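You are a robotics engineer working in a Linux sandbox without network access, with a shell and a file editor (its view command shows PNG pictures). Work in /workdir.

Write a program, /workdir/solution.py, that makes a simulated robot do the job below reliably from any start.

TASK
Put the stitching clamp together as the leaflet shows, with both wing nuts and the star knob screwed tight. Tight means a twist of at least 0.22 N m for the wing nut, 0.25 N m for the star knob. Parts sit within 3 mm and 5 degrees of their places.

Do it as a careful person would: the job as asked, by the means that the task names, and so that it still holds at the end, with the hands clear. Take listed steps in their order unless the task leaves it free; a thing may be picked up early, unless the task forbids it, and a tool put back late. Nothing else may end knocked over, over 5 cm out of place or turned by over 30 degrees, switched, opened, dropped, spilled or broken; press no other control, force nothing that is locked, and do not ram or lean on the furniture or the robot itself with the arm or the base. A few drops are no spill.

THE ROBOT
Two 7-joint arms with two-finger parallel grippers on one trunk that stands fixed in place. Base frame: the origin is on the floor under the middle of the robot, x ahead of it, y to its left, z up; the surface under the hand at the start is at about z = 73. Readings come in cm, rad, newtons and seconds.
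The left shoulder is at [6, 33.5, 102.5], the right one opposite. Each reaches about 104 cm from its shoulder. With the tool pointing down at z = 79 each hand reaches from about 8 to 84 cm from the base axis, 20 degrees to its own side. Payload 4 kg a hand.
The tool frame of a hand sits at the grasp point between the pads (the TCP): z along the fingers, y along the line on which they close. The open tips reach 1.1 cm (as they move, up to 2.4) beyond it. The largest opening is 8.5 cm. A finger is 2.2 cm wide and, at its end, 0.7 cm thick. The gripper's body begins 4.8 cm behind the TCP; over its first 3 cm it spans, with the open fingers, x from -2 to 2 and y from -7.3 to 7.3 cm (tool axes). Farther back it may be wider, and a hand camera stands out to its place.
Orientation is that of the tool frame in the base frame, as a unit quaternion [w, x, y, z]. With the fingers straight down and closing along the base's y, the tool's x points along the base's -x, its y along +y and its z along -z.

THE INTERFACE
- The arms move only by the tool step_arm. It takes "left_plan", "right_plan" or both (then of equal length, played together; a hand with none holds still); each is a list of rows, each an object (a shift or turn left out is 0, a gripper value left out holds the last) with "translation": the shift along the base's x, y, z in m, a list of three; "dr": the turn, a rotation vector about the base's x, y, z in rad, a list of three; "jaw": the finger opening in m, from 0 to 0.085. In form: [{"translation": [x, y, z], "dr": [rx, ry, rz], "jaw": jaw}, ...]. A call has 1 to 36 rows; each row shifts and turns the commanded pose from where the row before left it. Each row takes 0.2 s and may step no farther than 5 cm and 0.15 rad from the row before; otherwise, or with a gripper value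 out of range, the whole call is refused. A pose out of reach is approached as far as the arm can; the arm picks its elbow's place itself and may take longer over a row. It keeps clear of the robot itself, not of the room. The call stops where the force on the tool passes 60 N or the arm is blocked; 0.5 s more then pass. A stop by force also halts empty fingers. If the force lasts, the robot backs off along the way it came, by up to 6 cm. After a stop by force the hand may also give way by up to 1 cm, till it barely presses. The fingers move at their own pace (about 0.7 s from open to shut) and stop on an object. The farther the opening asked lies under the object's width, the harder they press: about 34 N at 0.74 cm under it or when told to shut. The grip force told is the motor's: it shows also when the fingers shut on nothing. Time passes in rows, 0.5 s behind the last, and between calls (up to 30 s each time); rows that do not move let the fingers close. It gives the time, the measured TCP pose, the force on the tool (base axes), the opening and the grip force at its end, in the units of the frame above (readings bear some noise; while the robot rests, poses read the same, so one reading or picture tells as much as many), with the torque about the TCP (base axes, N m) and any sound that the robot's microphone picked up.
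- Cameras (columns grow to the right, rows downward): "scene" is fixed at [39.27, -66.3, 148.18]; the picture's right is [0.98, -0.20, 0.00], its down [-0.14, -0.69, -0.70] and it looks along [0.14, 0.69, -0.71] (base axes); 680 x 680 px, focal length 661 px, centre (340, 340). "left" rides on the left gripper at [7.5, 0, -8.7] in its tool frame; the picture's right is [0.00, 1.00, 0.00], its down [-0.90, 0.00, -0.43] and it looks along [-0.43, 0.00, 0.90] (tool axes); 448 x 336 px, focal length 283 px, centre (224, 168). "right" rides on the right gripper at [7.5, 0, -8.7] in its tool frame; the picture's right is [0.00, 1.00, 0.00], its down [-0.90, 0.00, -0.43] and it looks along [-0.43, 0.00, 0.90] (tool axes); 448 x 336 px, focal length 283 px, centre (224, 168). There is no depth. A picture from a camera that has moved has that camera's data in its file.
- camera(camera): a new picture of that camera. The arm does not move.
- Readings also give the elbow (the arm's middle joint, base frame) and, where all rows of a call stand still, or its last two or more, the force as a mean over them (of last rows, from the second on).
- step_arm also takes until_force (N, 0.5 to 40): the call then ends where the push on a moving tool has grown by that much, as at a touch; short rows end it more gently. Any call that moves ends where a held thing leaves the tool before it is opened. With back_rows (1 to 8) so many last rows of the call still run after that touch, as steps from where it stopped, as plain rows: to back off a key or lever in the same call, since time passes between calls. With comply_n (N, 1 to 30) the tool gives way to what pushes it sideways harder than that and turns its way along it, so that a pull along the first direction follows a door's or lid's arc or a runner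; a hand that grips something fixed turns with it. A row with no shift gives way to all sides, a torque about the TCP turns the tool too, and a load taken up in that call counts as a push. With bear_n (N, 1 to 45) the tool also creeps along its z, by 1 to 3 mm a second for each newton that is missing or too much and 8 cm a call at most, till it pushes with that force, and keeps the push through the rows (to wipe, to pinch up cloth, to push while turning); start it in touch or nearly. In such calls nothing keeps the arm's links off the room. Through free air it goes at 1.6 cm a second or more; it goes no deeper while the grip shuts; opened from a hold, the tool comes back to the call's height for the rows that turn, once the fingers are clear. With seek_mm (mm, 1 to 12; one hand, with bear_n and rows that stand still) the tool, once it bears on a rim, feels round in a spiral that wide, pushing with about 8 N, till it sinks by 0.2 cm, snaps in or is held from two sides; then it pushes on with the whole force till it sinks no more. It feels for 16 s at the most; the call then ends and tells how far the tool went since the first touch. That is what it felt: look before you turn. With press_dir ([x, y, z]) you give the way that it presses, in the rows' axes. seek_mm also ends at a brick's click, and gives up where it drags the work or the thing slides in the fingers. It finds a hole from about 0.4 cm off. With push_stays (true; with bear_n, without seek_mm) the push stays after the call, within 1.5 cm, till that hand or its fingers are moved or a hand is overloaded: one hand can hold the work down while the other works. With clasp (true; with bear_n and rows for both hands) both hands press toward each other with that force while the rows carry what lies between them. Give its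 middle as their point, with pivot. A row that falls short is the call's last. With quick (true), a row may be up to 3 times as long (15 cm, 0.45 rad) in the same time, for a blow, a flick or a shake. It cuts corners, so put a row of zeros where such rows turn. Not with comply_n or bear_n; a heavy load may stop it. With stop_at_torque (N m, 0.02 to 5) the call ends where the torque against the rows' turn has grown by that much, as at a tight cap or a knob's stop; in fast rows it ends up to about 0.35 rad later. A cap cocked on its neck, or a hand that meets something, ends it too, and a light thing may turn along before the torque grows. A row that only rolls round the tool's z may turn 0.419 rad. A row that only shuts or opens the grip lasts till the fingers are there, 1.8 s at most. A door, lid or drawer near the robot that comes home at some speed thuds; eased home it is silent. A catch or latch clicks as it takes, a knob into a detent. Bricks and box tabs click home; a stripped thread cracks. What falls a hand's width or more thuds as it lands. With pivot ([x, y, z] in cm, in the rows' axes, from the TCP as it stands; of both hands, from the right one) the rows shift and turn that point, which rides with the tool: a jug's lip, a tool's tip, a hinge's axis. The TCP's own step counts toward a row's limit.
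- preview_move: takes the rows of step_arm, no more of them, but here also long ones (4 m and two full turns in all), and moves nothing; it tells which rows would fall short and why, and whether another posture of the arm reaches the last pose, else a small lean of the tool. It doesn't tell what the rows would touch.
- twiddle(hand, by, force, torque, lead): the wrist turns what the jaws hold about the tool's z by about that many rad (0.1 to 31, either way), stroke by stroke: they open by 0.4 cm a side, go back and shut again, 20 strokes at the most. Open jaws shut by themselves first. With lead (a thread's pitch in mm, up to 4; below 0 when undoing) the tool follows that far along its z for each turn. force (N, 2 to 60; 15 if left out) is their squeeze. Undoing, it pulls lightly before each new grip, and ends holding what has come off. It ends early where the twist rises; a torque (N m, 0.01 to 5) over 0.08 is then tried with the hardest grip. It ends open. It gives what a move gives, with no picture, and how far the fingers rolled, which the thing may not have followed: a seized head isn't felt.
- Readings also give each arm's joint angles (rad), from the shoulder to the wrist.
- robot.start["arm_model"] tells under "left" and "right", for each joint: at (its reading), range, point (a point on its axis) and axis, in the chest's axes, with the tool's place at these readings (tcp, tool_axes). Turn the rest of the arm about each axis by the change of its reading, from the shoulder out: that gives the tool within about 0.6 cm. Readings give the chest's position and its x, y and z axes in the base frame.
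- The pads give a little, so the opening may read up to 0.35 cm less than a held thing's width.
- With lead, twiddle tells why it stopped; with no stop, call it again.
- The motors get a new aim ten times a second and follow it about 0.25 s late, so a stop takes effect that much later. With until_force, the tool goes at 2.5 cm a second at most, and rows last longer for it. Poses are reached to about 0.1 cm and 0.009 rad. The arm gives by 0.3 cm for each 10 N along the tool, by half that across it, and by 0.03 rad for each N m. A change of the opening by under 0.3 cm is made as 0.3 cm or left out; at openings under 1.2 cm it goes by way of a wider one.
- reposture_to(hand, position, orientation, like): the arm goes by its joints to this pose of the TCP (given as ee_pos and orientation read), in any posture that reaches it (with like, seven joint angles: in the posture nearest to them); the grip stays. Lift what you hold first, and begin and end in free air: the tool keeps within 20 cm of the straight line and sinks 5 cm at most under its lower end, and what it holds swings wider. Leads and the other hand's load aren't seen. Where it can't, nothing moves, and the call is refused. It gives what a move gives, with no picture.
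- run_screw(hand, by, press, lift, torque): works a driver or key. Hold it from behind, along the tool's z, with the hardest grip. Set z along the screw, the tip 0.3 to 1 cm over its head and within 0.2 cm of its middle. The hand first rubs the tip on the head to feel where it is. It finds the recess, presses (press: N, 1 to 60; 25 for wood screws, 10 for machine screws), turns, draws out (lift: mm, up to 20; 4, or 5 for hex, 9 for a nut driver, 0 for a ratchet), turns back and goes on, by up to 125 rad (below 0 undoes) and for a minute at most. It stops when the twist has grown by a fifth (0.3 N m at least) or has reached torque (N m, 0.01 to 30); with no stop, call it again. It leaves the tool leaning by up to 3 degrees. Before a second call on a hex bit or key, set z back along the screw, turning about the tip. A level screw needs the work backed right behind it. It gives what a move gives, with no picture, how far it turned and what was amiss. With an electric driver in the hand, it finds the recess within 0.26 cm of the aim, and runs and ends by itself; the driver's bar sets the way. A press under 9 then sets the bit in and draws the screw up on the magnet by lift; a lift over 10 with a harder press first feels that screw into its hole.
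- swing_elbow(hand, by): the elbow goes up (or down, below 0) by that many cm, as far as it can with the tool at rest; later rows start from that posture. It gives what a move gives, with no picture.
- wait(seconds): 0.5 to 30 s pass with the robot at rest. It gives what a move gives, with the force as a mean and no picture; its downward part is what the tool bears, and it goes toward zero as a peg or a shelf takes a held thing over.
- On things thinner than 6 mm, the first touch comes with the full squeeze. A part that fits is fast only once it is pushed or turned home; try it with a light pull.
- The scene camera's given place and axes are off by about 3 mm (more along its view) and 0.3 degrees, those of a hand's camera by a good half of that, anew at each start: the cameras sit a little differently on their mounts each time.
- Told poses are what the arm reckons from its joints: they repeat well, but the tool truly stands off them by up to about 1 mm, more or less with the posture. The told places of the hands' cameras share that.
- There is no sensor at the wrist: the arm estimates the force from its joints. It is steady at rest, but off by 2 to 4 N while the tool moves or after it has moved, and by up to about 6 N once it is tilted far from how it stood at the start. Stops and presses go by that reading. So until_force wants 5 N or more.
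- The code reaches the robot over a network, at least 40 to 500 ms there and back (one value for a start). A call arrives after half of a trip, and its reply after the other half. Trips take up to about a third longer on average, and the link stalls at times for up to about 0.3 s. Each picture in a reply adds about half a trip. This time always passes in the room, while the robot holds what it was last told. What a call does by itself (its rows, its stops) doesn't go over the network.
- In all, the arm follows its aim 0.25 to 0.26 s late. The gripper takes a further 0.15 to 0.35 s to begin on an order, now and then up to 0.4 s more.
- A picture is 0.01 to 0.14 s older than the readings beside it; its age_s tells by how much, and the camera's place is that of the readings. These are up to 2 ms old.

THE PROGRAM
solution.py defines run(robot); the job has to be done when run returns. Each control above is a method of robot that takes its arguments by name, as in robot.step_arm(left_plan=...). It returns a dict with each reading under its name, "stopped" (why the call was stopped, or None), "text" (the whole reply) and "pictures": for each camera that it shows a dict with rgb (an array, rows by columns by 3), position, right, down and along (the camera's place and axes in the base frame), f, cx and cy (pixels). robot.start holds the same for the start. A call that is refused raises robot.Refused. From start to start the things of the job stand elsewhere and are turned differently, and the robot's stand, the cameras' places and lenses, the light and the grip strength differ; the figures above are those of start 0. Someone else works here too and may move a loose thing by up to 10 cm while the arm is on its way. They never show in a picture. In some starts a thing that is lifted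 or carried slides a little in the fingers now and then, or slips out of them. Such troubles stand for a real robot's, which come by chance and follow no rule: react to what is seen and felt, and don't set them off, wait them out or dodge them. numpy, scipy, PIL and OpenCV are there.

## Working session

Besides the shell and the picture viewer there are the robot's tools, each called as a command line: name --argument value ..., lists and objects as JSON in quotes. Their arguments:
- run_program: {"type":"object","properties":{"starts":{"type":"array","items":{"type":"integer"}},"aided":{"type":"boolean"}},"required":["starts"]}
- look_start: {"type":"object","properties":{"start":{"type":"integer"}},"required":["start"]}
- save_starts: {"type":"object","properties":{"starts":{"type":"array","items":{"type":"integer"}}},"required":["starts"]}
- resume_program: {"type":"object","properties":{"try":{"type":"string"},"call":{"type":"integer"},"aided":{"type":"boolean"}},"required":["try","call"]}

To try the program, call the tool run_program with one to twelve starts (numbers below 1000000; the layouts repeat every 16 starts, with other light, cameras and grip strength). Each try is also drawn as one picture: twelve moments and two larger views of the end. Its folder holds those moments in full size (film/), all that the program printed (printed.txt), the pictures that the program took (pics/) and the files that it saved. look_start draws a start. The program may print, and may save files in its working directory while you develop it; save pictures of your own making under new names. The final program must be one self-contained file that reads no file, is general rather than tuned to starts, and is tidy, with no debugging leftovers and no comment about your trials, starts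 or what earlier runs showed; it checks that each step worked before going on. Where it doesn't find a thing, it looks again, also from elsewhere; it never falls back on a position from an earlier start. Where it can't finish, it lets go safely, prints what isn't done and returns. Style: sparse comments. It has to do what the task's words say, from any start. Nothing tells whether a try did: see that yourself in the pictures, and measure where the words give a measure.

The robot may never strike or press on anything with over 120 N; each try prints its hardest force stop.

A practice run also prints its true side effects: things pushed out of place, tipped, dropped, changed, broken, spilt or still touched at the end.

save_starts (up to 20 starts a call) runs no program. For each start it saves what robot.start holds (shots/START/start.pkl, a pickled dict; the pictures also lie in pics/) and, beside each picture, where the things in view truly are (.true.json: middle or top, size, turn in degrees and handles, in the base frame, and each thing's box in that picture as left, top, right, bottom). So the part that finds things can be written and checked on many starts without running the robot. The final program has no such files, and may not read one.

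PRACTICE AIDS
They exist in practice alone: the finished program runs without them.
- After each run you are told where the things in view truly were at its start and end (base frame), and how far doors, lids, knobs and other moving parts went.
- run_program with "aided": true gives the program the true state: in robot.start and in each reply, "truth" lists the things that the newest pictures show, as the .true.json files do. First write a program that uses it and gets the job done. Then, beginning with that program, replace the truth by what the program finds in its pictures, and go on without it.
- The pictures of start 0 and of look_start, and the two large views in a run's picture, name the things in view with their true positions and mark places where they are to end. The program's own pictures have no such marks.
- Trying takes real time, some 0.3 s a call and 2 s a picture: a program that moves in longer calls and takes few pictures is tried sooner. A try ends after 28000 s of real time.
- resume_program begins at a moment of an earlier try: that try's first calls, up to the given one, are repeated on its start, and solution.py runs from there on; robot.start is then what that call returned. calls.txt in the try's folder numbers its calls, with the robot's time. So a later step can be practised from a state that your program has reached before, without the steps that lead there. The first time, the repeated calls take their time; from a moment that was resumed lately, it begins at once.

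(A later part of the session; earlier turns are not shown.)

```bash
cd /workdir/dev/src; cat a_geom.py b_shape.py c_parts.py
```

```text
"""Assembles the stitching clamp. Lengths are in cm, angles in rad, poses are 4 x 4 matrices."""
import contextlib
import functools
import itertools
import math
from collections import namedtuple
from dataclasses import dataclass, replace

import cv2
import numpy as np
from scipy.spatial import ConvexHull
from scipy.spatial.transform import Rotation

X, Y, Z = np.eye(3)
DOWN = np.diag([-1.0, 1.0, -1.0])
PI, NEVER = math.pi, math.inf


class Trouble(Exception):
    """A step didn't go as it should."""


# ---------------------------------------------------------------- poses

def turn(vector):
    return cv2.Rodrigues(np.asarray(vector, float))[0]


def turn_of(R):
    return Rotation.from_matrix(R).as_rotvec()


def pose(p=(0, 0, 0), R=np.eye(3)):
    T = np.eye(4)
    T[:3, :3], T[:3, 3] = R, p
    return T


def flat_pose(x, y, z, yaw):
    return pose((x, y, z), turn(Z * yaw))


def inverse(T):
    return pose(-T[:3, :3].T @ T[:3, 3], T[:3, :3].T)


def carry(T, points):
    return np.asarray(points, float) @ T[:3, :3].T + T[:3, 3]


def shifted(T, by):
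    return pose(T[:3, 3] + by, T[:3, :3])


def raised_to(T, z):
    return shifted(T, Z * max(z - T[2, 3], 0))


def turned(T, about, by):
    R = turn(by)
    return pose(about + R @ (T[:3, 3] - about), R @ T[:3, :3])


def yaw_of(T):
    return math.atan2(T[1, 0], T[0, 0])


def tilt_of(T):
    return math.acos(np.clip(T[2, 2], -1, 1))


def wrapped(angle, period=2 * PI):
    return (angle + period / 2) % period - period / 2


def unit(v):
    return v / (np.linalg.norm(v, axis=-1, keepdims=True) + 1e-12)


def norm(v):
    return float(np.linalg.norm(v))


# ---------------------------------------------------------------- shapes

def circle(r, n=24, x=0.0, y=0.0):
    a = np.arange(n) * 2 * PI / n
    return np.stack([x + r * np.cos(a), y + r * np.sin(a)], 1)


def rounded(length, width, r):
    a = np.linspace(0, PI / 2, 5)
    corner = np.stack([length / 2 - r + r * np.cos(a), width / 2 - r + r * np.sin(a)], 1)
    return np.vstack([corner, corner[::-1] * [-1, 1], -corner, corner[::-1] * [1, -1]])


def at_height(outline, z):
    return np.column_stack([outline, np.full(len(outline), z)])


def box_corners(x0, x1, y0, y1, z0, z1):
    return np.array(list(itertools.product((x0, x1), (y0, y1), (z0, z1))), float)


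def half_spaces(points):
    return np.unique(ConvexHull(points).equations.round(5), axis=0)


def hidden_by(solids, points, eye, shrink=0.04):
    """Which points have a convex solid between them and the eye."""
    hidden = np.zeros(len(points), bool)
    for planes in solids:
        here = points @ planes[:, :3].T + planes[:, 3] + shrink
        there = planes[:, :3] @ eye + planes[:, 3] + shrink
        t = here / (here - there + 1e-12)
        enter = np.where(here > 0, np.where(there < 0, t, 2), 0).max(1)
        leave = np.where((here <= 0) & (there > 0), t, 1).min(1)
        hidden |= enter < leave
    return hidden


class Shape:
    """Convex pieces, and samples along the edges, each with its tangent and the normals of its two faces."""

    def __init__(self, step, creases=1.0):
        self.step, self.creases, self.rows, self.pieces = step, creases, [], []

    def edge(self, a, b, n1, n2, weight=1.0, crease=None):
        length = norm(b - a)
        n = max(1, round(length / self.step))
        sharp = n1 @ n2 < 0.7 if crease is None else crease
        for t in (np.arange(n) + 0.5) / n:
            self.rows.append([*(a + t * (b - a)), *unit(b - a), *n1, *n2, sharp, weight * length / n / self.step])

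    def loft(self, low, high, rims=(1.0, 1.0), sides=1.0, solid=True):
        axis = unit(high.mean(0) - low.mean(0))
        low2, high2 = np.roll(low, -1, 0), np.roll(high, -1, 0)
        if np.cross(low - low.mean(0), low2 - low.mean(0)).sum(0) @ axis < 0:
            return self.loft(low[::-1], high[::-1], rims, sides, solid)
        normals = unit(np.cross(low2 - low, high - low))
        for i, n in enumerate(normals):
            for a, b, other, weight in ((low[i], high[i], normals[i - 1], sides), (low[i], low2[i], -axis, rims[0]),
                                        (high[i], high2[i], axis, rims[1])):
                if weight:
                    self.edge(a, b, n, other, weight)
        return self.blocks(np.vstack([low, high])) if solid else self

    def prism(self, outline, z0, z1, **how):
        return self.loft(at_height(outline, z0), at_height(outline, z1), **how)

    def slab(self, profile, thickness, **how):
        faces = [np.insert(np.array(profile, float), 1, y, axis=1) for y in (-thickness / 2, thickness / 2)]
        return self.loft(*faces, **how)

    def ring(self, outline, z, facing=1, weight=1.0):
        points = at_height(outline, z)
        for a, b in zip(points, np.roll(points, -1, 0)):
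            self.edge(a, b, Z * facing, Z * facing, weight, crease=True)
        return self

    def blocks(self, *corner_sets):
        self.pieces += [np.array(corners, float) for corners in corner_sets]
        return self

    def add(self, other, T, weight=1.0):
        rows = np.array(other.rows, float)
        rows[:, :12] = (rows[:, :12].reshape(-1, 3) @ T[:3, :3].T).reshape(-1, 12)
        rows[:, :3] += T[:3, 3]
        rows[:, 13] *= weight
        self.rows += rows.tolist()
        return self.blocks(*other.at(T))

    def at(self, T):
        return [carry(T, corners) for corners in self.pieces]

    def done(self):
        rows = np.array(self.rows, float)
        self.points, self.tangents, self.n1, self.n2 = (rows[:, i:i + 3] for i in (0, 3, 6, 9))
        self.sharp, self.weights = rows[:, 12] > 0, rows[:, 13]
        self.solids = [half_spaces(corners) for corners in self.pieces]
        corners = np.vstack(self.pieces)
        self.hull = corners[ConvexHull(corners).vertices]
        self.middle = (corners.min(0) + corners.max(0)) / 2
        return self

    def visible(self, eye):
        ray = eye - self.points
        front1, front2 = (ray * self.n1).sum(1) > 0, (ray * self.n2).sum(1) > 0
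        index = np.flatnonzero(np.where(self.sharp, front1 | front2, front1 != front2))
        index = index[~hidden_by(self.solids, self.points[index], eye)]
        return index, self.weights[index] * np.where((front1 & front2)[index], self.creases, 1)


# ---------------------------------------------------------------- the parts, each with z up from the face it rests on

BOLTS, BOLT_TOP, THREAD_PITCH = (-10.75, -4.25, 4.75), 8.17, 0.125
PINS_X, PINS_TOP = 15.0, 3.35
BOARD_THICKNESS = 1.5
BOARD_TOP = 73.0 + BOARD_THICKNESS


def across(profile, half_width):
    return [(x, y, z) for x, z in profile for y in (-half_width, half_width)]


def bolted_jaw():
    s = Shape(0.4)
    tip = [(10.25, 1.76), (12.25, 0), (17.25, 2.0), (17.25, 2.98), (12.75, 2.98)]
    s.slab([(-17.25, 0), *tip[1:], tip[0], (-17.25, 1.76)], 5.0, solid=False)
    s.blocks(box_corners(-17.25, 12.25, -2.5, 2.5, 0, 1.76), across(tip, 2.5))
    s.step = 0.15
    for x in BOLTS:
        s.prism(circle(0.395, 24, x), 5.7, BOLT_TOP - 0.12, rims=(0, 0))
        s.ring(circle(0.31, 12, x), BOLT_TOP)
    for y in (-1.3, 1.3):
        s.ring(circle(0.22, 12, PINS_X, y), PINS_TOP)
    return s.done()


def drilled_jaw():
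    s = Shape(0.4)
    tip = [(8.5, 0), (11.1, -1.22), (15.5, -1.22), (15.5, -0.2), (10.5, 1.78)]
    s.slab([(-15.5, 0), *tip, (-15.5, 1.78)], 5.0, solid=False)
    s.blocks(box_corners(-15.5, 10.5, -2.5, 2.5, 0, 1.78), across(tip, 2.5),
             box_corners(11.1, 15.4, -2.5, 2.5, -1.62, -1.22))
    s.step = 0.1
    for x in BOLTS:
        s.ring(circle(0.44, 16, x - 1.75), 1.78)
    return s.done()


def plate(length, width, thickness, corner, hole, hole_x):
    s = Shape(0.25).prism(rounded(length, width, corner), 0, thickness, rims=(0.5, 1))
    s.step = 0.1
    for x in (-hole_x, hole_x):
        s.ring(circle(hole, 16, x), thickness).ring(circle(hole, 16, x), 0, -1)
    return s.done()


def washer():
    s = Shape(0.15).prism(circle(1.195, 36), 0, 0.2, rims=(0.3, 1))
    return s.ring(circle(0.445, 16), 0.2).ring(circle(0.445, 16), 0, -1).done()


def wing_nut():
    s = Shape(0.12).prism(circle(0.77), 0, 1.0, rims=(0.3, 1), sides=0.4)
    s.ring(circle(0.43, 16), 1.0).ring(circle(0.43, 16), 0, -1)
    wing = np.array([(0.7, 0.27), (1.83, 0.97), (1.88, 1.4), (1.86, 1.78), (1.62, 2.0), (1.08, 2.0), (0.68, 1.0)])
    for side in (-1, 1):
        s.slab(wing * [side, 1], 0.31, rims=(0.7, 0.7), sides=0.7)
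    return s.done()


def star_knob():
    star = circle(1, 60) * (1.9 + 0.3 * np.cos(np.arange(60) * PI / 5))[:, None]
    s = Shape(0.15, creases=0.4).prism(star, 1.35, 2.38, solid=False)
    lobes = np.array([(2.2, 0), (2.0, 0.42), (1.35, 0.75), (-1.35, 0.75), (-2.0, 0.42)])
    lobes = np.vstack([at_height(np.vstack([lobes, -lobes]), z) for z in (1.35, 2.38)])
    s.blocks(*(lobes @ turn(Z * k * PI / 3) for k in range(3)))
    return s.prism(circle(0.8), 0, 1.35, rims=(0.5, 0), sides=0.5).done()


def spring():
    s = Shape(0.12).prism(circle(0.68), 0.05, 3.3, rims=(0.8, 0.8))
    return s.ring(circle(0.5), 3.3, 1, 0.6).ring(circle(0.5), 0.05, -1, 0.6).done()


# yaw of the tool, width, height of the fingertips and how much higher they may be, cost, shift along x, self-alignment
Grip = namedtuple("Grip", "yaw width tips spare cost along skew", defaults=(0, 0, 0))
# log red/green, log green/blue and log brightness against the board's green; size and height of the top face
Face = namedtuple("Face", "colour length width height")


@dataclass(eq=False)
class Part:
    name: str
    shape: Shape
    period: float
    grips: tuple = ()
    face: Face = None
    stand: float = 0.0
    threaded: bool = False


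def plate_grips(tips, spare):
    return tuple(Grip(0, 5.0, tips, spare, abs(along) / 3, along) for along in (0, -3, 3))


BOLTED_JAW = Part("bolted jaw", bolted_jaw(), 2 * PI, face=Face((0.46, 0.13, 0.36), 34.5, 5, 1.9))
DRILLED_JAW = Part("drilled jaw", drilled_jaw(), 2 * PI, (Grip(0, 5.0, 0.1, 0.9, along=-1),),
                   Face((0.44, 0.1, 0.5), 31, 5, 4.0), stand=0.75)
PAD = Part("jaw pad", plate(5, 4.3, 0.4, 0.48, 0.3, 1.3), PI, (Grip(0, 4.3, 0, 0.12), Grip(PI / 2, 5.0, 0.03, 0.1, 1)),
           Face((0.66, 0.05, -0.2), 5, 4.3, 1.0), stand=0.8)
SPACER = Part("spacer", plate(12.5, 5, 3, 0.35, 0.45, 3.25), PI, plate_grips(1.0, 0.9), Face((0.62, 0.05, -0.7), 12.5, 5, 2.6))
SHIM = Part("shim", plate(12.5, 5, 0.4, 0.38, 0.45, 3.25), PI, plate_grips(-0.2, 0.32), Face((0.76, 0.32, 0), 12.5, 5, 1.0),
            stand=0.8)
SPRING = Part("spring", spring(), 0, (Grip(0, 1.38, 1.4, 0.8),))
WASHER = Part("washer", washer(), 0, (Grip(0, 2.35, -0.3, 0.42),), stand=0.8)
NUT = Part("wing nut", wing_nut(), PI, (Grip(0, 1.52, 0.25, 0.5), Grip(0.5, 1.52, 0.25, 0.4, 1.2, skew=0.5),
                                        Grip(-0.5, 1.52, 0.25, 0.4, 1.2, skew=-0.5), Grip(PI / 2, 3.7, 0.25, 1.0, 2)),
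           threaded=True)
KNOB = Part("star knob", star_knob(), PI / 3, (Grip(0, 4.0, 1.1, 0.6), Grip(PI / 6, 4.35, 1.1, 0.6, 1.2)), threaded=True)

# the leaflet's order; each seat is in the bolted jaw's frame
STEPS = [(PAD, flat_pose(PINS_X, 0, 2.98, PI / 2)), (SPACER, flat_pose(-7.5, 0, 1.76, 0)), (SHIM, flat_pose(-7.5, 0, 4.76, 0)),
         (SPRING, flat_pose(BOLTS[2], 0, 1.76, 0)), (DRILLED_JAW, flat_pose(1.75, 0, 5.16, 0)),
         *((WASHER, flat_pose(x, 0, 6.94, 0)) for x in BOLTS),
         *((part, flat_pose(x, 0, 7.14, 0)) for part, x in zip((NUT, NUT, KNOB), BOLTS))]


# ---------------------------------------------------------------- the gripper, in its tool frame

MOUNT = pose((7.5, 0, -8.7), turn(Y * -0.4445) @ turn(Z * PI / 2))
WIDEST = 8.5


def open_fingers():
    s = Shape(0.15)
    lines = [((-1.1, 4.27, -2.4), (-1.1, 4.27, 0.8), -Y), ((-0.8, 4.27, 1.13), (0.8, 4.27, 1.13), -Y),
             ((1.14, 4.37, 0.69), (1.14, 4.78, 0.69), X), ((1.14, 4.88, 0.55), (1.14, 4.88, -2.55), X),
             ((1.14, 4.5, -2.67), (1.14, 4.83, -2.67), X)]
    for (a, b, normal), mirror in itertools.product(lines, (np.ones(3), np.array([1, -1, 1]))):
        s.edge(a * mirror, b * mirror, normal * mirror, normal * mirror, crease=True)
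    return s.blocks(box_corners(-0.1, 0.1, -4.7, 4.7, -0.9, -0.7)).done()


OPEN_FINGERS = open_fingers()


def finger_reach(opening):
    return float(np.interp(opening, (0, 1, 2.4, 4, 5, 6, 7, 8.5), (2.45, 2.44, 2.38, 2.23, 2.08, 1.88, 1.63, 1.09)))


def gripper_boxes(opening):
    """Rows of x0, x1, y0, y1, z0, z1: the two pads first, then the rest of the fingers, the body and the cameras."""
    tip, half = finger_reach(opening), opening / 2
    finger = [(-1.1, 1.1, half, half + 0.72, tip - 3.8, tip), (-1.0, 1.0, half, half + 1.3, tip - 4.4, tip - 0.6),
              (-1.6, 1.6, half, half + 3.3, tip - 6.5, tip - 4.2), (-2.0, 2.0, half, 6.4 + 0.13 * opening, -9.6, tip - 6.2)]
    boxes = [b for x0, x1, y0, y1, z0, z1 in finger for b in ((x0, x1, y0, y1, z0, z1), (x0, x1, -y1, -y0, z0, z1))]
    return np.array(boxes + [(-2, 2, -4.2, 4.2, -10, -4.8), (-4, 4, -4, 4, -34, -9.8), (-5.7, -3, -2.5, 2.5, -12.5, -8.1),
                             (6.5, 10.1, -1.8, 1.8, -12.5, -8.1), (3, 8.2, -5, 5, -19, -12.5)])


@functools.lru_cache(None)
def gripper_cloud(opening, boxes=None):
    """Points on the gripper, each with the share of a margin that it has to keep above things."""
    clouds = []
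    for box in gripper_boxes(opening)[:boxes]:
        spacing = np.clip(-box[5] / 6, 0.55, 1.6)
        grid = np.stack(np.meshgrid(*(np.linspace(a, b, 2 + int((b - a) / spacing)) for a, b in box.reshape(3, 2))), -1)
        clouds.append(grid[(np.isclose(grid, box[::2]) | np.isclose(grid, box[1::2])).any(-1)])
    cloud, tip = np.vstack(clouds), finger_reach(opening)
    cloud[:, 2] = np.minimum(cloud[:, 2], tip - 0.25 * (np.abs(cloud[:, 0]) > 1))
    return np.column_stack([cloud, np.clip((tip - cloud[:, 2] - 1) / 4, 0, 1)])
```

```bash
cd /workdir/dev/src; cat d_vision.py e_find.py
```

```text
# ---------------------------------------------------------------- fitting shapes to pictures

# how far a fit may shift and turn a thing along x, y and z
LEVEL, LEANING = (0.3, 0.3, 0.005, 0.002, 0.002, 0.15), (0.3, 0.3, 0.2, 0.15, 0.15, 0.15)


def told_camera(picture):
    axes = np.stack([picture["right"], picture["down"], picture["along"]], 1)
    return pose(picture["position"], Rotation.from_matrix(axes).as_matrix())


def tint_of(rgb):
    light = np.log(cv2.GaussianBlur(rgb.astype(np.float32), (0, 0), 1.0) + 1)
    return np.dstack([light[..., 0] - light[..., 1], light[..., 1] - light[..., 2], light[..., 1]])


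class View:
    """A picture with its camera's pose and the solids that block part of it."""

    def __init__(self, picture, camera, covers=()):
        self.rgb, self.f = np.ascontiguousarray(picture["rgb"][..., :3]), picture["f"]
        self.centre = np.array([picture["cx"], picture["cy"]]) - 0.5
        self.size = np.array(self.rgb.shape[1::-1])
        self.camera, self.covers, self.fingers = camera, covers, [half_spaces(c) for c in covers]
        smooth = 20 * np.sqrt(cv2.GaussianBlur(self.rgb.astype(np.float32), (0, 0), 0.7) + 20)
        self.gx, self.gy = cv2.Scharr(smooth, -1, 1, 0) / 32, cv2.Scharr(smooth, -1, 0, 1) / 32
        self.grain = float(np.median(np.linalg.norm(self.gx[::3, ::3], axis=2)))
        tint = tint_of(self.rgb)
        self.green = (tint[..., 0] < -0.13) & (tint[..., 1] > -0.04) & (tint[..., 2] > 2.7)
        self.tint = tint - (np.median(tint[self.green], 0) if self.green.sum() > 2000 else np.float32([-0.28, 0.1, 4.55]))
        self.maps = None
        self.scale = self.f / max(camera[2, 3] - BOARD_TOP, 10)

    def project(self, points):
        q = (np.asarray(points, float) - self.camera[:3, 3]) @ self.camera[:3, :3]
        return q[..., :2] / np.maximum(q[..., 2:], 1e-3) * self.f + self.centre

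    def rays(self, pixels):
        q = (np.asarray(pixels, float) - self.centre) / self.f
        return unit(np.concatenate([q, np.ones_like(q[..., :1])], -1) @ self.camera[:3, :3].T)

    def holds(self, pixels, margin=4):
        return ((pixels > margin) & (pixels < self.size - 1 - margin)).all(-1)

    def shows(self, point):
        return self.holds(self.project(point), 8) and not hidden_by(self.fingers, np.array([point]), self.camera[:3, 3])[0]

    def uncovered(self, covers=()):
        """1 where neither the fingers nor any of the given convex bodies show."""
        mask = np.ones(self.rgb.shape[:2], np.float32)
        for corners in [*self.covers, *covers]:
            outline = cv2.convexHull(np.clip(self.project(corners), -2e4, 2e4).astype(np.int32))
            cv2.fillConvexPoly(mask, outline, 0)
        return cv2.erode(mask, np.ones((5, 5)), borderValue=0)

    def clarity(self, strength):
        return np.clip((strength - 2 * self.grain) / (4 + 3 * self.grain), 0, 1)

    def edges_along(self, direction):
        """How clearly each pixel lies on an edge that runs in the given direction of the picture."""
        c, s = (float(v) for v in unit(direction[:2]))
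        over, along = (np.sqrt(((self.gx * a + self.gy * b) ** 2).sum(2)) for a, b in ((-s, c), (c, s)))
        return self.clarity(over - 0.8 * along)

    def busy(self):
        """How much edge there is round each pixel in all directions at once."""
        xx, yy, xy = ((a * b).sum(2) for a, b in ((self.gx, self.gx), (self.gy, self.gy), (self.gx, self.gy)))
        weight = self.clarity(np.sqrt(xx + yy)) / (xx + yy + 1e-6)
        xx, yy, xy = (cv2.GaussianBlur(a * weight, (0, 0), 0.8 * self.scale) for a in (xx, yy, xy))
        return xx + yy - np.sqrt((xx - yy) ** 2 + 4 * xy ** 2)

    def merits(self, shape, R, places, blockers):
        """For many places close together: by how much the shape's outline there lies on edges more than by chance."""
        if self.maps is None:
            blur = max(1.0, 0.11 * self.scale)
            maps = [cv2.GaussianBlur(self.edges_along(turn(Z * k * PI / 8)[:, 1]), (0, 0), blur) for k in range(8)]
            self.maps = np.array([m - 0.5 * cv2.GaussianBlur(m, (0, 0), 6 * blur) - 0.1 / blur for m in maps])
        mean, middle = places.mean(0), R @ shape.middle
        _, pixels, normals, weights = self.outline(shape, pose(mean, R), blockers)
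        bins = np.rint(np.arctan2(normals[:, 1], normals[:, 0]) * 8 / PI).astype(int) % 8
        shifts = np.rint(self.project(places + middle) - self.project(mean + middle)).astype(int)
        pixels, (width, height) = np.rint(pixels).astype(int), self.size
        index = (bins * height + pixels[:, 1]) * width + pixels[:, 0] + (shifts[:, 1] * width + shifts[:, 0])[:, None]
        return self.maps.take(index, mode="clip") @ weights

    def nearest_edges(self, pixels, normals, reach):
        """For each pixel: how far along its normal the likeliest edge lies, and how strong that is."""
        steps = np.arange(-reach - 0.5, reach + 0.6, 0.5)
        sideways, slope = normals[:, ::-1] * [1, -1], 0
        for k in (-1, 0, 1):
            at = (pixels[:, None] + steps[:, None] * normals[:, None] + k * sideways[:, None]).astype(np.float32)
            gx, gy = (cv2.remap(g, at, None, cv2.INTER_CUBIC) for g in (self.gx, self.gy))
            slope = slope + gx * normals[:, None, :1] + gy * normals[:, None, 1:]
        strength = np.linalg.norm(slope, axis=2) / 3
        inner = strength[:, 1:-1]
        peak = (inner >= strength[:, :-2]) & (inner > strength[:, 2:])
        merit = peak * np.sqrt(inner) * np.exp(-0.5 * (steps[1:-1] / reach) ** 2)
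        i, j = np.arange(len(pixels)), merit.argmax(1) + 1
        a, b, c = strength[i, j - 1], strength[i, j], strength[i, j + 1]
        return steps[j] + 0.25 * np.clip((a - c) / (a - 2 * b + c - 1e-9), -1, 1), b * (merit.max(1) > 0)

    def outline(self, shape, T, blockers=()):
        """The shape's edge samples that this view shows: places, pixels, pixel normals and weights."""
        eye = self.camera[:3, 3]
        index, weights = shape.visible(carry(inverse(T), eye))
        points = carry(T, shape.points[index])
        pixels = self.project(points)
        along = self.project(points + 0.01 * shape.tangents[index] @ T[:3, :3].T) - pixels
        seen = self.holds(pixels) & ~hidden_by([*self.fingers, *blockers], points, eye)
        foreshortening = np.linalg.norm(along, axis=1) * np.linalg.norm(points - eye, axis=1) / (0.01 * self.f)
        weights = weights * np.minimum(foreshortening, 1)
        return points[seen], pixels[seen], unit(along[seen])[:, ::-1] * [1, -1], weights[seen]

    def match(self, shape, T, reach, blockers=()):
        """Outline points, the pixels that a cm's shift moves each, their offsets to edges, weights and clarity."""
        points, pixels, normals, weights = self.outline(shape, T, blockers)
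        if not len(points):
            return np.zeros((0, 3)), np.zeros((0, 3)), np.zeros(0), np.zeros(0), np.zeros(0)
        offsets, strength = self.nearest_edges(pixels, normals, reach)
        depth = (points - self.camera[:3, 3]) @ self.camera[:3, 2]
        gain = np.column_stack([normals * self.f, -(normals * (pixels - self.centre)).sum(1)]) / depth[:, None]
        return points, gain @ self.camera[:3, :3].T, offsets, weights, self.clarity(strength)


def robust_step(J, offsets, weights, so_far, reach):
    """A Gauss-Newton step in units of the prior's spread."""
    step = np.zeros(J.shape[1])
    for _ in range(5):
        w = weights / (1 + ((offsets - J @ step) / (0.3 * reach)) ** 2) / (0.5 * reach) ** 2
        step = np.linalg.solve((J.T * w) @ J + np.eye(len(step)), (J.T * w) @ offsets - so_far)
    return step


def agreement(shape, T, views, blockers=()):
    """The share of the visible outline that lies on an edge, and how much of the outline is visible."""
    _, _, offsets, weights, clarity = map(np.concatenate, zip(*(v.match(shape, T, 1.5, blockers) for v in views)))
    return float((weights * clarity * np.exp(-0.5 * (offsets / 0.9) ** 2)).sum() / (weights.sum() + 3)), float(weights.sum())


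def fit(shape, T, views, spread, reaches=(6, 4, 2.5, 1.5), blockers=(), axes=np.eye(3)):
    """Moves the shape onto the pictures' edges; gives its pose and the share of its outline that then lies on edges."""
    scale = np.kron(np.eye(2), axes) * spread
    so_far = np.zeros(6)
    for reach in reaches:
        points, gain, offsets, weights, clarity = map(np.concatenate, zip(*(v.match(shape, T, reach, blockers) for v in views)))
        middle = carry(T, shape.middle)
        J = np.hstack([gain, np.cross(points - middle, gain)]) @ scale
        step = robust_step(J, offsets, weights * clarity, so_far, reach)
        so_far += step
        T = shifted(turned(T, middle, (scale @ step)[3:]), (scale @ step)[:3])
    return T, agreement(shape, T, views, blockers)[0]


def best_fit(shape, guesses, views, spread, **how):
    return max((fit(shape, T, views, spread, **how) for T in guesses), key=lambda result: result[1])


# ---------------------------------------------------------------- finding things

CELL = 0.25
BOARD = Shape(1.0).prism(rounded(69.8, 29.7, 0.1), -BOARD_THICKNESS, 0, rims=(0, 1), sides=0).done()
# what is fixed to the board, in its frame: the stands for the parts and a peg
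FIXTURES = [box_corners(-11.3, -9.7, -10, -4, 0, 2.37), box_corners(4.2, 5.8, -10, -4, 0, 2.37),
            box_corners(-28.3, -26.7, -5, 4, 0, 0.75), box_corners(-28.2, -26.8, -10.9, -8.1, 0, 0.75),
            box_corners(23, 24, 9.6, 10.6, 0, 1.2), *(box_corners(x - 0.5, x + 0.5, -10, -9, 0, 0.75) for x in (21, 26.5, 32))]
LEAFLET_WIDTH, LEAFLET_SIDE = 42.0, [(-0.9, 0), (12.4, 26.8), (14.5, 26.8), (19.5, 0)]
Sighting = namedtuple("Sighting", "T share evidence")
UNSEEN = Sighting(None, 0.0, -NEVER)


def plan_of(views, images, frame, xs, ys, z, covers=()):
    """The mean of the views' images on a level plane, the fainter the fewer views show a cell."""
    gx, gy = np.meshgrid(xs, ys)
    points = carry(frame, np.dstack([gx, gy, np.full_like(gx, z)]))
    total, count = np.zeros(gx.shape), np.zeros(gx.shape)
    for view, image in zip(views, images):
        pixels = view.project(points).astype(np.float32)
        seen = cv2.remap(view.uncovered(covers), pixels, None, cv2.INTER_NEAREST)
        total += seen * cv2.remap(image.astype(np.float32), pixels, None, cv2.INTER_LINEAR)
        count += seen
    return (total / (count + 0.2)).astype(np.float32)


def turned_plans(plan, xs, ys, yaws):
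    """For each yaw: the plan resampled with its columns along that yaw, and the map from its cells to x, y."""
    n = int(math.hypot(len(xs), len(ys)))
    for yaw in yaws:
        R = turn(Z * yaw)[:2, :2]
        M = np.column_stack([R, np.array([len(xs), len(ys)]) / 2 - R @ [n / 2, n / 2]])
        place = M * CELL + [[0, 0, xs[0]], [0, 0, ys[0]]]
        yield yaw, cv2.warpAffine(plan, M, (n, n), flags=cv2.INTER_LINEAR | cv2.WARP_INVERSE_MAP), place


def box_mean(plan, length, width):
    return cv2.blur(plan, (int(length / CELL) | 1, int(width / CELL) | 1))


def disc(radius):
    return cv2.getStructuringElement(cv2.MORPH_ELLIPSE, (2 * round(radius / CELL) + 1,) * 2)


def peaks(score, apart, count):
    for _ in range(count):
        _, best, _, at = cv2.minMaxLoc(score)
        cv2.circle(score, at, int(apart / CELL), 0, -1)
        yield best, at


def oblongs(plan, xs, ys, length, width, yaws, count):
    """The best places for a filled oblong with nothing round it: (score, x, y, yaw) each."""
    share, found, kept = length * width / ((length + 2) * (width + 2)), [], []
    for yaw, image, place in turned_plans(plan, xs, ys, yaws):
        inside = box_mean(image, length, width)
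        score = inside - 0.7 * (box_mean(image, length + 2, width + 2) - share * inside) / (1 - share)
        found += [(best, *(place @ [*at, 1]), yaw) for best, at in peaks(score, 4, count)]
    for one in sorted(found, reverse=True):
        if one[0] > 0.12 and all(math.dist(one[1:3], other[1:3]) > 4 for other in kept):
            kept.append(one)
    return kept[:count]


def find_board(views):
    """The board's pose, with x along it to the right, and the share of its outline that shows."""
    xs, ys = np.arange(10, 90, CELL), np.arange(-70, 70, CELL)
    plan = plan_of(views, [v.green for v in views], np.eye(4), xs, ys, BOARD_TOP)
    for _, x, y, yaw in oblongs(plan, xs, ys, 70, 30, np.radians(np.arange(-130, -49, 1.5)), 1):
        return fit(BOARD, flat_pose(x, y, BOARD_TOP, yaw), views, [1, 1, 0, 0, 0, 0.03], (8, 5, 3, 2, 1.5))
    return None, 0


def find_leaflet(views, board, covers):
    """The corners of the leaflet's stand, whose foot is the nearest long straight edge behind the board."""
    xs, ys = np.arange(-55, 55, CELL), np.arange(15.5, 40, CELL)
    images = [v.edges_along(v.camera[:3, :3].T @ board[:3, 0]) for v in views]
    plan, found = plan_of(views, images, board, xs, ys, -BOARD_THICKNESS, covers), []
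    for yaw, image, place in turned_plans(plan, xs, ys, np.radians(np.arange(-20, 20.1, 0.5))):
        score = box_mean(image, LEAFLET_WIDTH, CELL)
        for row in np.flatnonzero(score.max(1) > 0.17):
            found.append((score[row].max(), *(place @ [score[row].argmax(), row, 1]), yaw))
    if not found:
        return None
    best = max(found)[0]
    nearest = min(one[2] for one in found if one[0] > 0.75 * best)
    _, x, y, yaw = max(one for one in found if one[2] < nearest + 0.6)
    return leaflet_at(board @ flat_pose(x, y, -BOARD_THICKNESS, yaw), LEAFLET_WIDTH + 3)


def leaflet_at(foot, width):
    return carry(foot, [(x, y, z) for x in (-width / 2, width / 2) for y, z in LEAFLET_SIDE])


def spots(views, board, covers):
    """Places where the pictures show something small and finely drawn, and others with something small and dark."""
    xs, ys = np.arange(-55, 55, CELL), np.arange(-20, 32, CELL)
    busy = [v.busy() for v in views]
    dark = [np.clip((-0.1 - v.tint[..., 2]) / 0.25, 0, 1) * (v.tint[..., 0] > 0.15) * (v.tint[..., 1] < 0.05) for v in views]
    fine, blots = 0, 0
    for level in (0, -BOARD_THICKNESS):
        fine = np.maximum(fine, plan_of(views, busy, board, xs, ys, level + 0.7, covers))
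        plan = plan_of(views, dark, board, xs, ys, level + 1.9, covers)
        inner, outer = (cv2.filter2D(plan, -1, disc(r) / np.float32(disc(r).sum())) for r in (1.5, 3.5))
        blots = np.maximum(blots, 1.6 * (inner - outer))
    return [[carry(board, [xs[i], ys[j], 0]) for best, (i, j) in found if best > 0.3]
            for found in (peaks(fine, 1.9, 24), peaks(blots, 3, 4))]


def turns_for(part, heading, upright):
    if part.face:
        yaws = [heading + a + b for a in np.arange(0, part.period, PI) for b in (-0.06, 0, 0.06)]
        if part is PAD:
            yaws = np.arange(0, PI, 0.13)
        pitches, rolls = ((0,), (0,)) if upright else ((-0.26, -0.13, 0, 0.13, 0.26), (-0.4, -0.2, 0, 0.2, 0.4))
        if part is SPACER and not upright:
            rolls += (PI / 2,)
        return [turn(Z * y) @ turn(Y * p) @ turn(X * r) for y in yaws for p in pitches for r in rolls]
    if upright:
        return [turn(Z * a) for a in np.arange(0, part.period + 1e-3, 0.2)]
    leans = [turn(tilt * np.array([math.cos(a), math.sin(a), 0]))
             for tilt in np.radians(np.arange(18, 181 if part.period else 91, 18))
             for a in np.linspace(0, 2 * PI, 1 + int(19 * math.sin(tilt)), endpoint=False)]
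    return [lean @ turn(Z * a) for lean in leans for a in np.arange(0, part.period + 1e-3, 0.35)]


def sighting(part, T, views, blockers=()):
    share, length = agreement(part.shape, T, views, blockers)
    return Sighting(T, share, (share - 0.3) * length * part.shape.step / len(views))


def recognise(part, views, place, board, heading=0.0, upright=True, span=1.2, blockers=()):
    """The pose near a place, resting on the board or the table, in which the part fits the pictures best."""
    shape, top = part.shape, board[2, 3]
    place = np.array([*place[:2], top])
    views = sorted((v for v in views if v.shows(place)), key=lambda v: norm(v.camera[:3, 3] - place))[:4]
    if not views:
        return UNSEEN
    outside = (np.abs(carry(inverse(board), place)[:2]) - (35, 15)).max()
    overhang = span if upright else norm(np.ptp(shape.hull, axis=0)) / 2
    levels = [0] * bool(outside < span) + [-BOARD_THICKNESS] * bool(outside > -overhang)
    if part.stand and upright and outside < 0:
        levels.append(part.stand)
    steps = np.linspace(-span, span, 15)
    offsets, guesses = place + list(itertools.product(steps, steps, levels)), []
    for R in turns_for(part, heading, upright):
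        places = offsets - [*(R @ shape.middle)[:2], (shape.hull @ R[2]).min()]
        merit = sum(v.merits(shape, R, places, blockers) for v in views)
        guesses.append((merit.max(), pose(places[merit.argmax()], R)))
    guesses.sort(key=lambda guess: -guess[0])
    count, spread, reaches = (2, LEVEL, (4, 2.5, 2, 1.5)) if upright else (30, LEANING, (6, 5, 4, 3, 2, 1.5))
    fits = [fit(shape, T, views, spread, reaches, blockers)[0] for _, T in guesses[:count]]
    return max((sighting(part, T, views, blockers) for T in fits), key=lambda s: s.evidence)


def identify(part, views, places, board, **how):
    """The best fit at any of the places: upright or, if that isn't convincing, leaning or lying."""
    def best(upright):
        found = [recognise(part, views, T[:3, 3], board, yaw_of(T), upright, **how) for T in places]
        return max(found, key=lambda s: s.evidence, default=UNSEEN)

    standing = best(True)
    other = best(False) if standing.share < 0.68 else standing
    return other if other.share > standing.share + 0.05 else standing


def find_large(part, views, board, covers):
    """Looks for a part by its colour, then fits its shape."""
    colour, length, width, height = part.face
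    images = [np.exp(-0.5 * (((v.tint - colour) / (0.1, 0.1, 0.45)) ** 2).sum(2)) for v in views]
    xs, ys = np.arange(-55, 55, CELL), np.arange(-19, 34, CELL)
    plan = plan_of(views, images, board, xs, ys, height, covers)
    yaws = np.radians(np.arange(0, 180, 1.5 if length > 20 else 5))
    places = [board @ flat_pose(x, y, 0, yaw) for _, x, y, yaw in oblongs(plan, xs, ys, length, width, yaws, 3)]
    return identify(part, views, places, board, span=2.0)
```

```bash
cd /workdir/dev/src; cat f_hand.py g_plan.py
```

```text
# ---------------------------------------------------------------- the hands

UPPER_ARM, FOREARM, WRIST = 42.0, 31.5, 30.95
STILL = (np.zeros(3), np.zeros(3))
Posture = namedtuple("Posture", "lean yaw middle span bend")


def oriented(lean, yaw):
    return turn(lean) @ turn(Z * yaw) @ DOWN


def steps_between(poses):
    return [(b[:3, 3] - a[:3, 3], turn_of(b[:3, :3] @ a[:3, :3].T)) for a, b in zip(poses, poses[1:])]


def plan_from(rows):
    return [{"translation": [float(v) / 100 for v in shift], "dr": [float(v) for v in spin],
             **{"jaw": float(np.clip(cm, 0, WIDEST)) / 100 for cm in opening}} for shift, spin, *opening in rows]


class Hand:
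    def __init__(self, robot, name):
        self.robot, self.name, self.side = robot, name, 1 if name == "left" else -1
        self.read(robot.start)
        self.aim, self.parked, self.load, self.idle_torques = self.tool, False, None, []
        picture = robot.start["pictures"][name]
        self.camera_offset = told_camera(picture)[:3, 3] - (self.tool @ MOUNT)[:3, 3]
        self.calibrate(picture)
        self.shoulder = np.array(robot.start["arm_model"][name]["point"][1]) + robot.start["chest position"]

    def read(self, reply):
        w, x, y, z = reply[self.name + "_orientation"]
        self.tool = pose(reply[self.name + "_ee_pos"], Rotation.from_quat([x, y, z, w]).as_matrix())
        self.opening, self.torque = reply[self.name + "_width"], reply[self.name + "_wrist_torque"][2]
        self.roll, self.stopped = -self.side * reply[self.name + "_joint angles"][6], reply["stopped"]
        self.reply = reply  #DEV

    def calibrate(self, picture):
        """Finds how the camera sits on its mount from where it shows the open fingers."""
        spread = [0.15, 0.15, 0.2] + [0.003] * 3
        self.mount = inverse(fit(OPEN_FINGERS, np.eye(4), [View(picture, MOUNT)], spread, (12, 9, 6, 4, 2.5, 1.5))[0]) @ MOUNT

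    def look(self):
        picture = self.robot.camera(camera=self.name)["pictures"][self.name]
        tool = shifted(told_camera(picture), -self.camera_offset) @ inverse(MOUNT)
        boxes = gripper_boxes(self.opening)[:9] + [-0.1, 0.1, -0.05, 0.05, 0, 0.05]
        view = View(picture, tool @ self.mount, [carry(tool, box_corners(*b)) for b in boxes])
        view.tool = tool
        keep(view, self)  #DEV
        return view

    def posture(self, T):
        """The tool's lean and yaw; with the elbow up, the yaw in mid-range of the last joint, the reach and the wrist's bend."""
        axis = T[:3, 2]
        lean = unit(np.array([axis[1], -axis[0], 0])) * math.atan2(norm(axis[:2]), -axis[2])
        out = T[:3, 3] - WRIST * axis - self.shoulder
        span, along, outward, upright = norm(out), unit(out), unit(out * [1, 1, 0]), turn(-lean)
        share = np.clip((FOREARM ** 2 + span ** 2 - UPPER_ARM ** 2) / (2 * span * FOREARM), -1, 1)
        forearm = share * along - math.sqrt(1 - share ** 2) * unit(Z - along * along[2])
        ahead = upright @ forearm
        ahead += outward * max(0, 0.4 - ahead @ outward)
        middle = math.atan2(ahead[1], ahead[0]) + self.side * PI
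        yaw = middle + wrapped(yaw_of(upright @ T[:3, :3] @ DOWN) - middle)
        return Posture(lean, yaw, middle, span, math.acos(np.clip(forearm @ axis, -1, 1)))

    def upright_at(self, point, roll):
        return pose(point, oriented(np.zeros(3), self.posture(pose(point, DOWN)).middle + roll))

    def strain(self, T):
        """A cost that grows toward the ends of the arm's reach."""
        lean, yaw, middle, span, bend = self.posture(T)
        roll = abs(yaw - middle)
        if not 25.3 < span < 72 or roll > 2.65 or bend > 1.9 or norm(lean) > 1.06 or T[0, 3] - WRIST * T[0, 2] < 13:
            return NEVER
        return 0.01 * span + 0.4 * max(span - 68, 28 - span, 0) + 2 * max(roll - 2.1, 0) + 3 * max(bend - 1.65, 0)

    def path(self, goals, pace=4.5):
        """Poses a row apart along straight lines, keeping the last joint in its range; a long roll comes first."""
        poses, start = [self.aim], self.posture(self.aim)
        yaw0 = start.middle + self.roll + wrapped(start.yaw - start.middle - self.roll)
        for goal in goals:
            end, here = self.posture(goal), poses[-1][:3, 3]
            shift, yaw1 = goal[:3, 3] - here, yaw0 + wrapped(end.yaw - yaw0)
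            if abs(yaw1 - end.middle) > 2.75 and (norm(shift[:2]) > 3 or abs(yaw1 - yaw0) > 0.1):
                yaw1 = end.yaw
            if abs(yaw1 - yaw0) > 0.3:
                bound = max(abs(yaw0 - start.middle), abs(yaw1 - end.middle))
                rolled = np.clip(yaw1, start.middle - bound, start.middle + bound)
                yaws = np.linspace(yaw0, rolled, 1 + math.ceil(abs(rolled - yaw0) / 0.41))
                poses, yaw0 = poses + [pose(here, oriented(start.lean, yaw)) for yaw in yaws[1:]], rolled
            count = math.ceil(max(norm(shift) / pace, (norm(end.lean - start.lean) + abs(yaw1 - yaw0)) / 0.13) - 1e-6)
            poses += [pose(here + shift * t, oriented(start.lean + (end.lean - start.lean) * t, yaw0 + (yaw1 - yaw0) * t))
                      for t in np.linspace(0, 1, count + 1)[1:]]
            start, yaw0 = end, yaw1
        return poses

    def reaches(self, *goals):
        poses = self.path(goals)
        rows = steps_between([*poses[:-1:math.ceil(len(poses) / 35)], poses[-1]]) or [STILL]
        try:
            reply = self.robot.preview_move(**{self.name + "_plan": plan_from(rows)})
        except self.robot.Refused:
            return False
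        log("    preview", self.name, reply["text"][:150])  #DEV
        return "fall short" not in reply["text"]

    def play(self, rows, **options):
        """Plays rows of (shift, turn[, opening]). True if all of them ran through."""
        self.parked = False
        for first in range(0, len(rows), 36):
            for shift, spin, *_ in rows[first:first + 36]:
                self.aim = pose(self.aim[:3, 3] + shift, turn(spin) @ self.aim[:3, :3])
            self.read(self.robot.step_arm(**{self.name + "_plan": plan_from(rows[first:first + 36])}, **options))
            log_move(self, rows[first:first + 36], options)  #DEV
            miss = inverse(self.aim) @ self.tool
            cut_short = self.stopped or norm(miss[:3, 3]) > 0.45 or norm(turn_of(miss[:3, :3])) > 0.04
            if cut_short:
                self.aim = self.tool
            if self.load and (self.opening < self.load.width - 0.5 or "left the tool" in (self.stopped or "")):
                name, self.load = self.load.part.name, None
                raise Trouble(f"the {name} slipped out of the fingers")
            if cut_short:
                return False
        return True

    def move(self, *goals, pace=4.5, opening=None, **options):
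        rows = steps_between(self.path(goals, pace)) + [STILL]
        if opening is not None:
            rows[0] = (*rows[0], opening)
        return self.play(rows, **options)

    def go(self, *goals, **how):
        if not self.move(*goals, **how):
            raise Trouble(f"the {self.name} arm didn't get through")

    def shift(self, by, **how):
        return self.move(shifted(self.aim, by), **how)

    def home_in(self, goal, point=(0, 0, 0)):
        """Goes to the goal and takes out what the joints' friction leaves over at the given point of the tool."""
        self.go(goal)
        for _ in range(2):
            miss = carry(goal, point) - carry(self.tool, point)
            if norm(miss[:2]) < 0.06 and abs(turn_of(goal[:3, :3] @ self.tool[:3, :3].T)[2]) < 0.004:
                break
            better = goal @ inverse(self.tool) @ self.aim
            self.go(shifted(better, Z * 0.6), better)

    def grip(self, opening):
        return self.play([(*STILL, opening), STILL])

    def settle_elbow(self):
        x, y, z, w = (float(v) for v in Rotation.from_matrix(self.aim[:3, :3]).as_quat())
        like = [-0.7, 0.1, 0.0, 2.0, 0.0, 1.1, -self.side * self.roll]
        try:
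            self.read(self.robot.reposture_to(hand=self.name, position=self.aim[:3, 3].tolist(), orientation=[w, x, y, z], like=like))
            log_move(self, [], "reposture")  #DEV
            self.aim = self.tool
        except self.robot.Refused:
            pass


# ---------------------------------------------------------------- room to move, and ways to grasp

class Relief:
    """The heights of all that stands on the table, widened by each of a few margins."""

    MARGINS, COSTS, ORIGIN = (0.25, 0.5, 1.2, 2.2), (NEVER, 3, 1, 0.3, 0), np.array([0, -90])

    def __init__(self, bodies):
        top = np.full((720, 480), BOARD_TOP - BOARD_THICKNESS, np.float32)
        for corners in bodies:
            (i0, j0), (i1, j1) = self.cells(np.array([corners.min(0), corners.max(0)]))
            xy = np.dstack(np.meshgrid(np.arange(i0, i1 + 1), np.arange(j0, j1 + 1))) * CELL + self.ORIGIN
            planes = half_spaces(corners)
            up = planes[:, 2] > -1e-4
            z = -(xy @ planes[:, :2].T + planes[:, 3]) / np.where(up, np.maximum(planes[:, 2], 1e-4), planes[:, 2])
            high, low = z[..., up].min(-1), z[..., ~up].max(-1)
            top[j0:j1 + 1, i0:i1 + 1] = np.maximum(top[j0:j1 + 1, i0:i1 + 1], np.where(high >= low, high, 0))
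        self.maps = [cv2.dilate(top, disc(margin)) for margin in self.MARGINS]

    def cells(self, points):
        return np.clip(np.rint((points[:, :2] - self.ORIGIN) / CELL).astype(int), 0, (479, 719))

    def gap(self, T, cloud, level=0):
        """How far the cloud stays above things, beyond the margin of that level."""
        points = carry(T, cloud[:, :3])
        i, j = self.cells(points).T
        return float((points[:, 2] - self.maps[level][j, i] - self.MARGINS[level] * cloud[:, 3]).min())

    def tightness(self, T, cloud):
        return self.COSTS[next((level for level in range(4) if self.gap(T, cloud, level) < 0), 4)]

    def open_places(self):
        room = cv2.distanceTransform(np.uint8(np.abs(self.maps[0] - BOARD_TOP) < 0.1), cv2.DIST_L2, 5) * CELL
        y, x = np.indices(room.shape) * CELL + self.ORIGIN[::-1, None, None]
        score = (np.minimum(room, 7) + 3 - 0.06 * np.hypot(x - 47, y)) * (room > 2.5)
        return [np.array(at) * CELL + self.ORIGIN for best, at in peaks(score, 7, 7) if best > 0]


def cloud_of(part, T=np.eye(4)):
    points = carry(T, np.vstack([part.shape.points, part.shape.hull]))
    return np.column_stack([points, np.ones(len(points))])


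Grasp = namedtuple("Grasp", "T grip pitch opening cost")
Load = namedtuple("Load", "part held width")


@dataclass(eq=False)
class Thing:
    part: Part
    T: np.ndarray
    relays: int = 0

    def middle(self):
        return carry(self.T, self.part.shape.middle)


@functools.lru_cache(None)
def grasps_of(part):
    """Poses of the tool in the part's frame, closing level and pitched about the pads' middle."""
    grasps = []
    for grip, pitch, play in itertools.product(part.grips, np.arange(-3, 3.1, 0.25), (2.0, 1.0)):
        c, s = abs(math.cos(pitch)), abs(math.sin(pitch))
        pad_middle = (grip.along, 0, grip.tips + max(c + 0.55 * s, 0.75 * c + 1.1 * s))
        for yaw in np.arange(0, 2 * PI - 0.01, min(part.period, PI) or PI / 6):
            T = pose(pad_middle, turn(Z * (grip.yaw + yaw)) @ turn(Y * pitch) @ DOWN) @ pose(Z * (1 - finger_reach(grip.width)))
            grasps.append(Grasp(T, grip, pitch, round(grip.width + play, 1), grip.cost + 0.8 * (2 - play)))
    return grasps


def settled(grasp):
    """The tool's pose on the part once the fingers have turned it square."""
    return flat_pose(0, 0, 0, -grasp.grip.skew) @ grasp.T


def levelled(part, T):
    """A round part's pose, turned about its axis so that its y is level."""
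    if part.period:
        return T
    return T @ flat_pose(0, 0, 0, math.atan2(T[2, 1], T[2, 0]) if tilt_of(T) > 0.1 else -yaw_of(T))


class Planner:
    """Weighs ways to take up one part and to put it on its seat or down elsewhere."""

    SCREW_START = 4.0

    def __init__(self, hands, part, relief, seat):
        self.hands, self.part, self.relief, self.seat, self.known = hands, part, relief, seat, {}

    def cost_at(self, hand, T, opening):
        key = (hand.name, opening, (T.round(2) + 0.0).tobytes())
            cost = hand.strain(T)
            self.known[key] = cost if cost == NEVER else cost + self.relief.tightness(T, gripper_cloud(opening))

    def take(self, hand, grasp, T):
        """The cost of taking the part from T, and the grasp, raised off the ground if need be."""
        tool, grip = T @ grasp.T, grasp.grip
        if tool[2, 2] > -0.48 or abs(tool[2, 1]) > 0.5:
            return NEVER, grasp
        lift = max(0, *(0.04 - self.relief.gap(tool, gripper_cloud(opening, 2) * [1, 1, 1, 0])
                        for opening in (grasp.opening, grip.width)))
        if lift > grip.spare:
            return NEVER, grasp
        tool = shifted(tool, Z * lift)
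        cost = self.cost_at(hand, tool, grasp.opening) + 0.3 * self.cost_at(hand, tool @ pose(-6 * Z), grasp.opening)
        return cost + grasp.cost + lift + 2 * abs(tool[2, 1]), grasp._replace(T=inverse(T) @ tool)

    def takes(self, T):
        poses = [T, T @ pose(Z * 2 * self.part.shape.middle[2], turn(Y * PI))][:1 + (not self.part.period and tilt_of(T) > 1.2)]
        found = [(*self.take(hand, grasp, T), hand, T) for T in poses for hand in self.hands for grasp in grasps_of(self.part)]
        return sorted((one for one in found if one[0] < NEVER), key=lambda one: one[0])

    def mount(self, hand, grasp):
        """The cost of seating the part with this grasp, and the best of the seat's equal turns."""
        part, best = self.part, (NEVER, 0)
        if abs(grasp.pitch) > (0 if part.threaded else 1):
            return best
        free = part.threaded or not part.period
        for yaw in np.arange(0, 2 * PI - 0.01, PI / 6 if free else part.period):
            tool = shifted(self.seat @ flat_pose(0, 0, 0, yaw) @ settled(grasp), Z * 0.45)
            others = [turned(tool, self.seat[:3, 3], -Z * a) for a in (1, 2, 3, self.SCREW_START)] if part.threaded else []
            cost = max(self.cost_at(hand, T, grasp.opening) for T in (tool, shifted(tool, Z * 6), *others))
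            cost += 2 * abs(grasp.pitch) + 0.4 * abs(tool[:3, 0] @ self.seat[:3, 1]) * free
            if part.threaded and cost < NEVER:
                posture = hand.posture(tool)
                cost += NEVER if posture.yaw - posture.middle < self.SCREW_START - 2.65 else 0
            best = min(best, (cost, yaw))
        return best

    def direct_ways(self, T):
        """Ways straight to the seat: (cost, hand, the part's pose, grasp, turn of the seat)."""
        if tilt_of(T) > 0.1 and self.part is not SPRING:
            return []
        ways = []
        for cost, grasp, hand, start in self.takes(T):
            more, yaw = self.mount(hand, grasp)
            ways.append((cost + more, hand, start, grasp, yaw))
        return sorted((way for way in ways if way[0] < NEVER), key=lambda way: way[0])

    def set_downs(self, hand, grasp, lean):
        """Ways to stand the part on the board with the tool at this lean: (cost, the part's pose)."""
        shape, grasp = self.part.shape, grasp._replace(T=settled(grasp))
        R = turn(Y * lean) @ DOWN @ grasp.T[:3, :3].T
        foot = pose(-(R @ shape.middle) * [1, 1, 0] - Z * (shape.hull @ R[2]).min(), R)
        outline = cloud_of(self.part)[::5] * [1, 1, 1, 0]
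        for place, yaw in itertools.product(self.relief.open_places, np.arange(12) * PI / 6):
            T = flat_pose(*place, BOARD_TOP, yaw) @ foot
            cost = self.take(hand, grasp, T)[0]
            if cost < NEVER:
                yield cost + self.relief.tightness(shifted(T, Z * 0.1), outline), T

    def relay_ways(self, thing):
        """Ways to put the part down where it can be taken to its seat, or at least be stood up: (cost, hand, pose, grasp, new pose)."""
        def tipping(tilt):
            if tilt < (0.52 if self.part is NUT else 0.27):
                return 16 * tilt
            return 15 + 8 * (tilt if thing.relays else abs(tilt - tilt_of(thing.T)))

        def onward(T):
            options = mountable if tilt_of(T) < 0.52 else righting
            T = flat_pose(*T[:3, 3], yaw_of(T)) if options is mountable else T
            key = (T.round(1) + 0.0).tobytes()
                self.known[key] = min([40] + [cost + self.take(hand, grasp, T)[0] for cost, hand, grasp in options])

        plain = [(hand, grasp) for hand in self.hands for grasp in grasps_of(self.part) if grasp.opening > grasp.grip.width + 1.5]
        mountable = sorted(((self.mount(*one)[0], *one) for one in plain), key=lambda one: one[0])[:16]
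        righting = [(3 * abs(grasp.pitch), hand, grasp) for hand, grasp in plain if 0.5 < abs(grasp.pitch) < 1.3 and not grasp.grip.skew]
        takes = sorted(self.takes(thing.T), key=lambda one: one[0] + tipping(max(abs(one[1].pitch) - 0.75, 0)))
        ways = []
        for cost, grasp, hand, start in takes[:10]:
            leans = {float(np.clip(grasp.pitch, -most, most)) for most in (1.0, 0.75, 0.5)}
            if abs(grasp.pitch) > 1:
                leans.add(float(np.clip(grasp.pitch - math.copysign(tilt_of(start), grasp.pitch), -1, 1)))
            downs = [(more + tipping(tilt_of(T)) + 0.5 * abs(lean) + onward(T), T)
                     for lean in leans for more, T in self.set_downs(hand, grasp, lean)]
            ways += [(cost + more, hand, start, grasp, T) for more, T in sorted(downs, key=lambda one: one[0])[:2]]
        return sorted((way for way in ways if way[0] < NEVER), key=lambda way: way[0])
```

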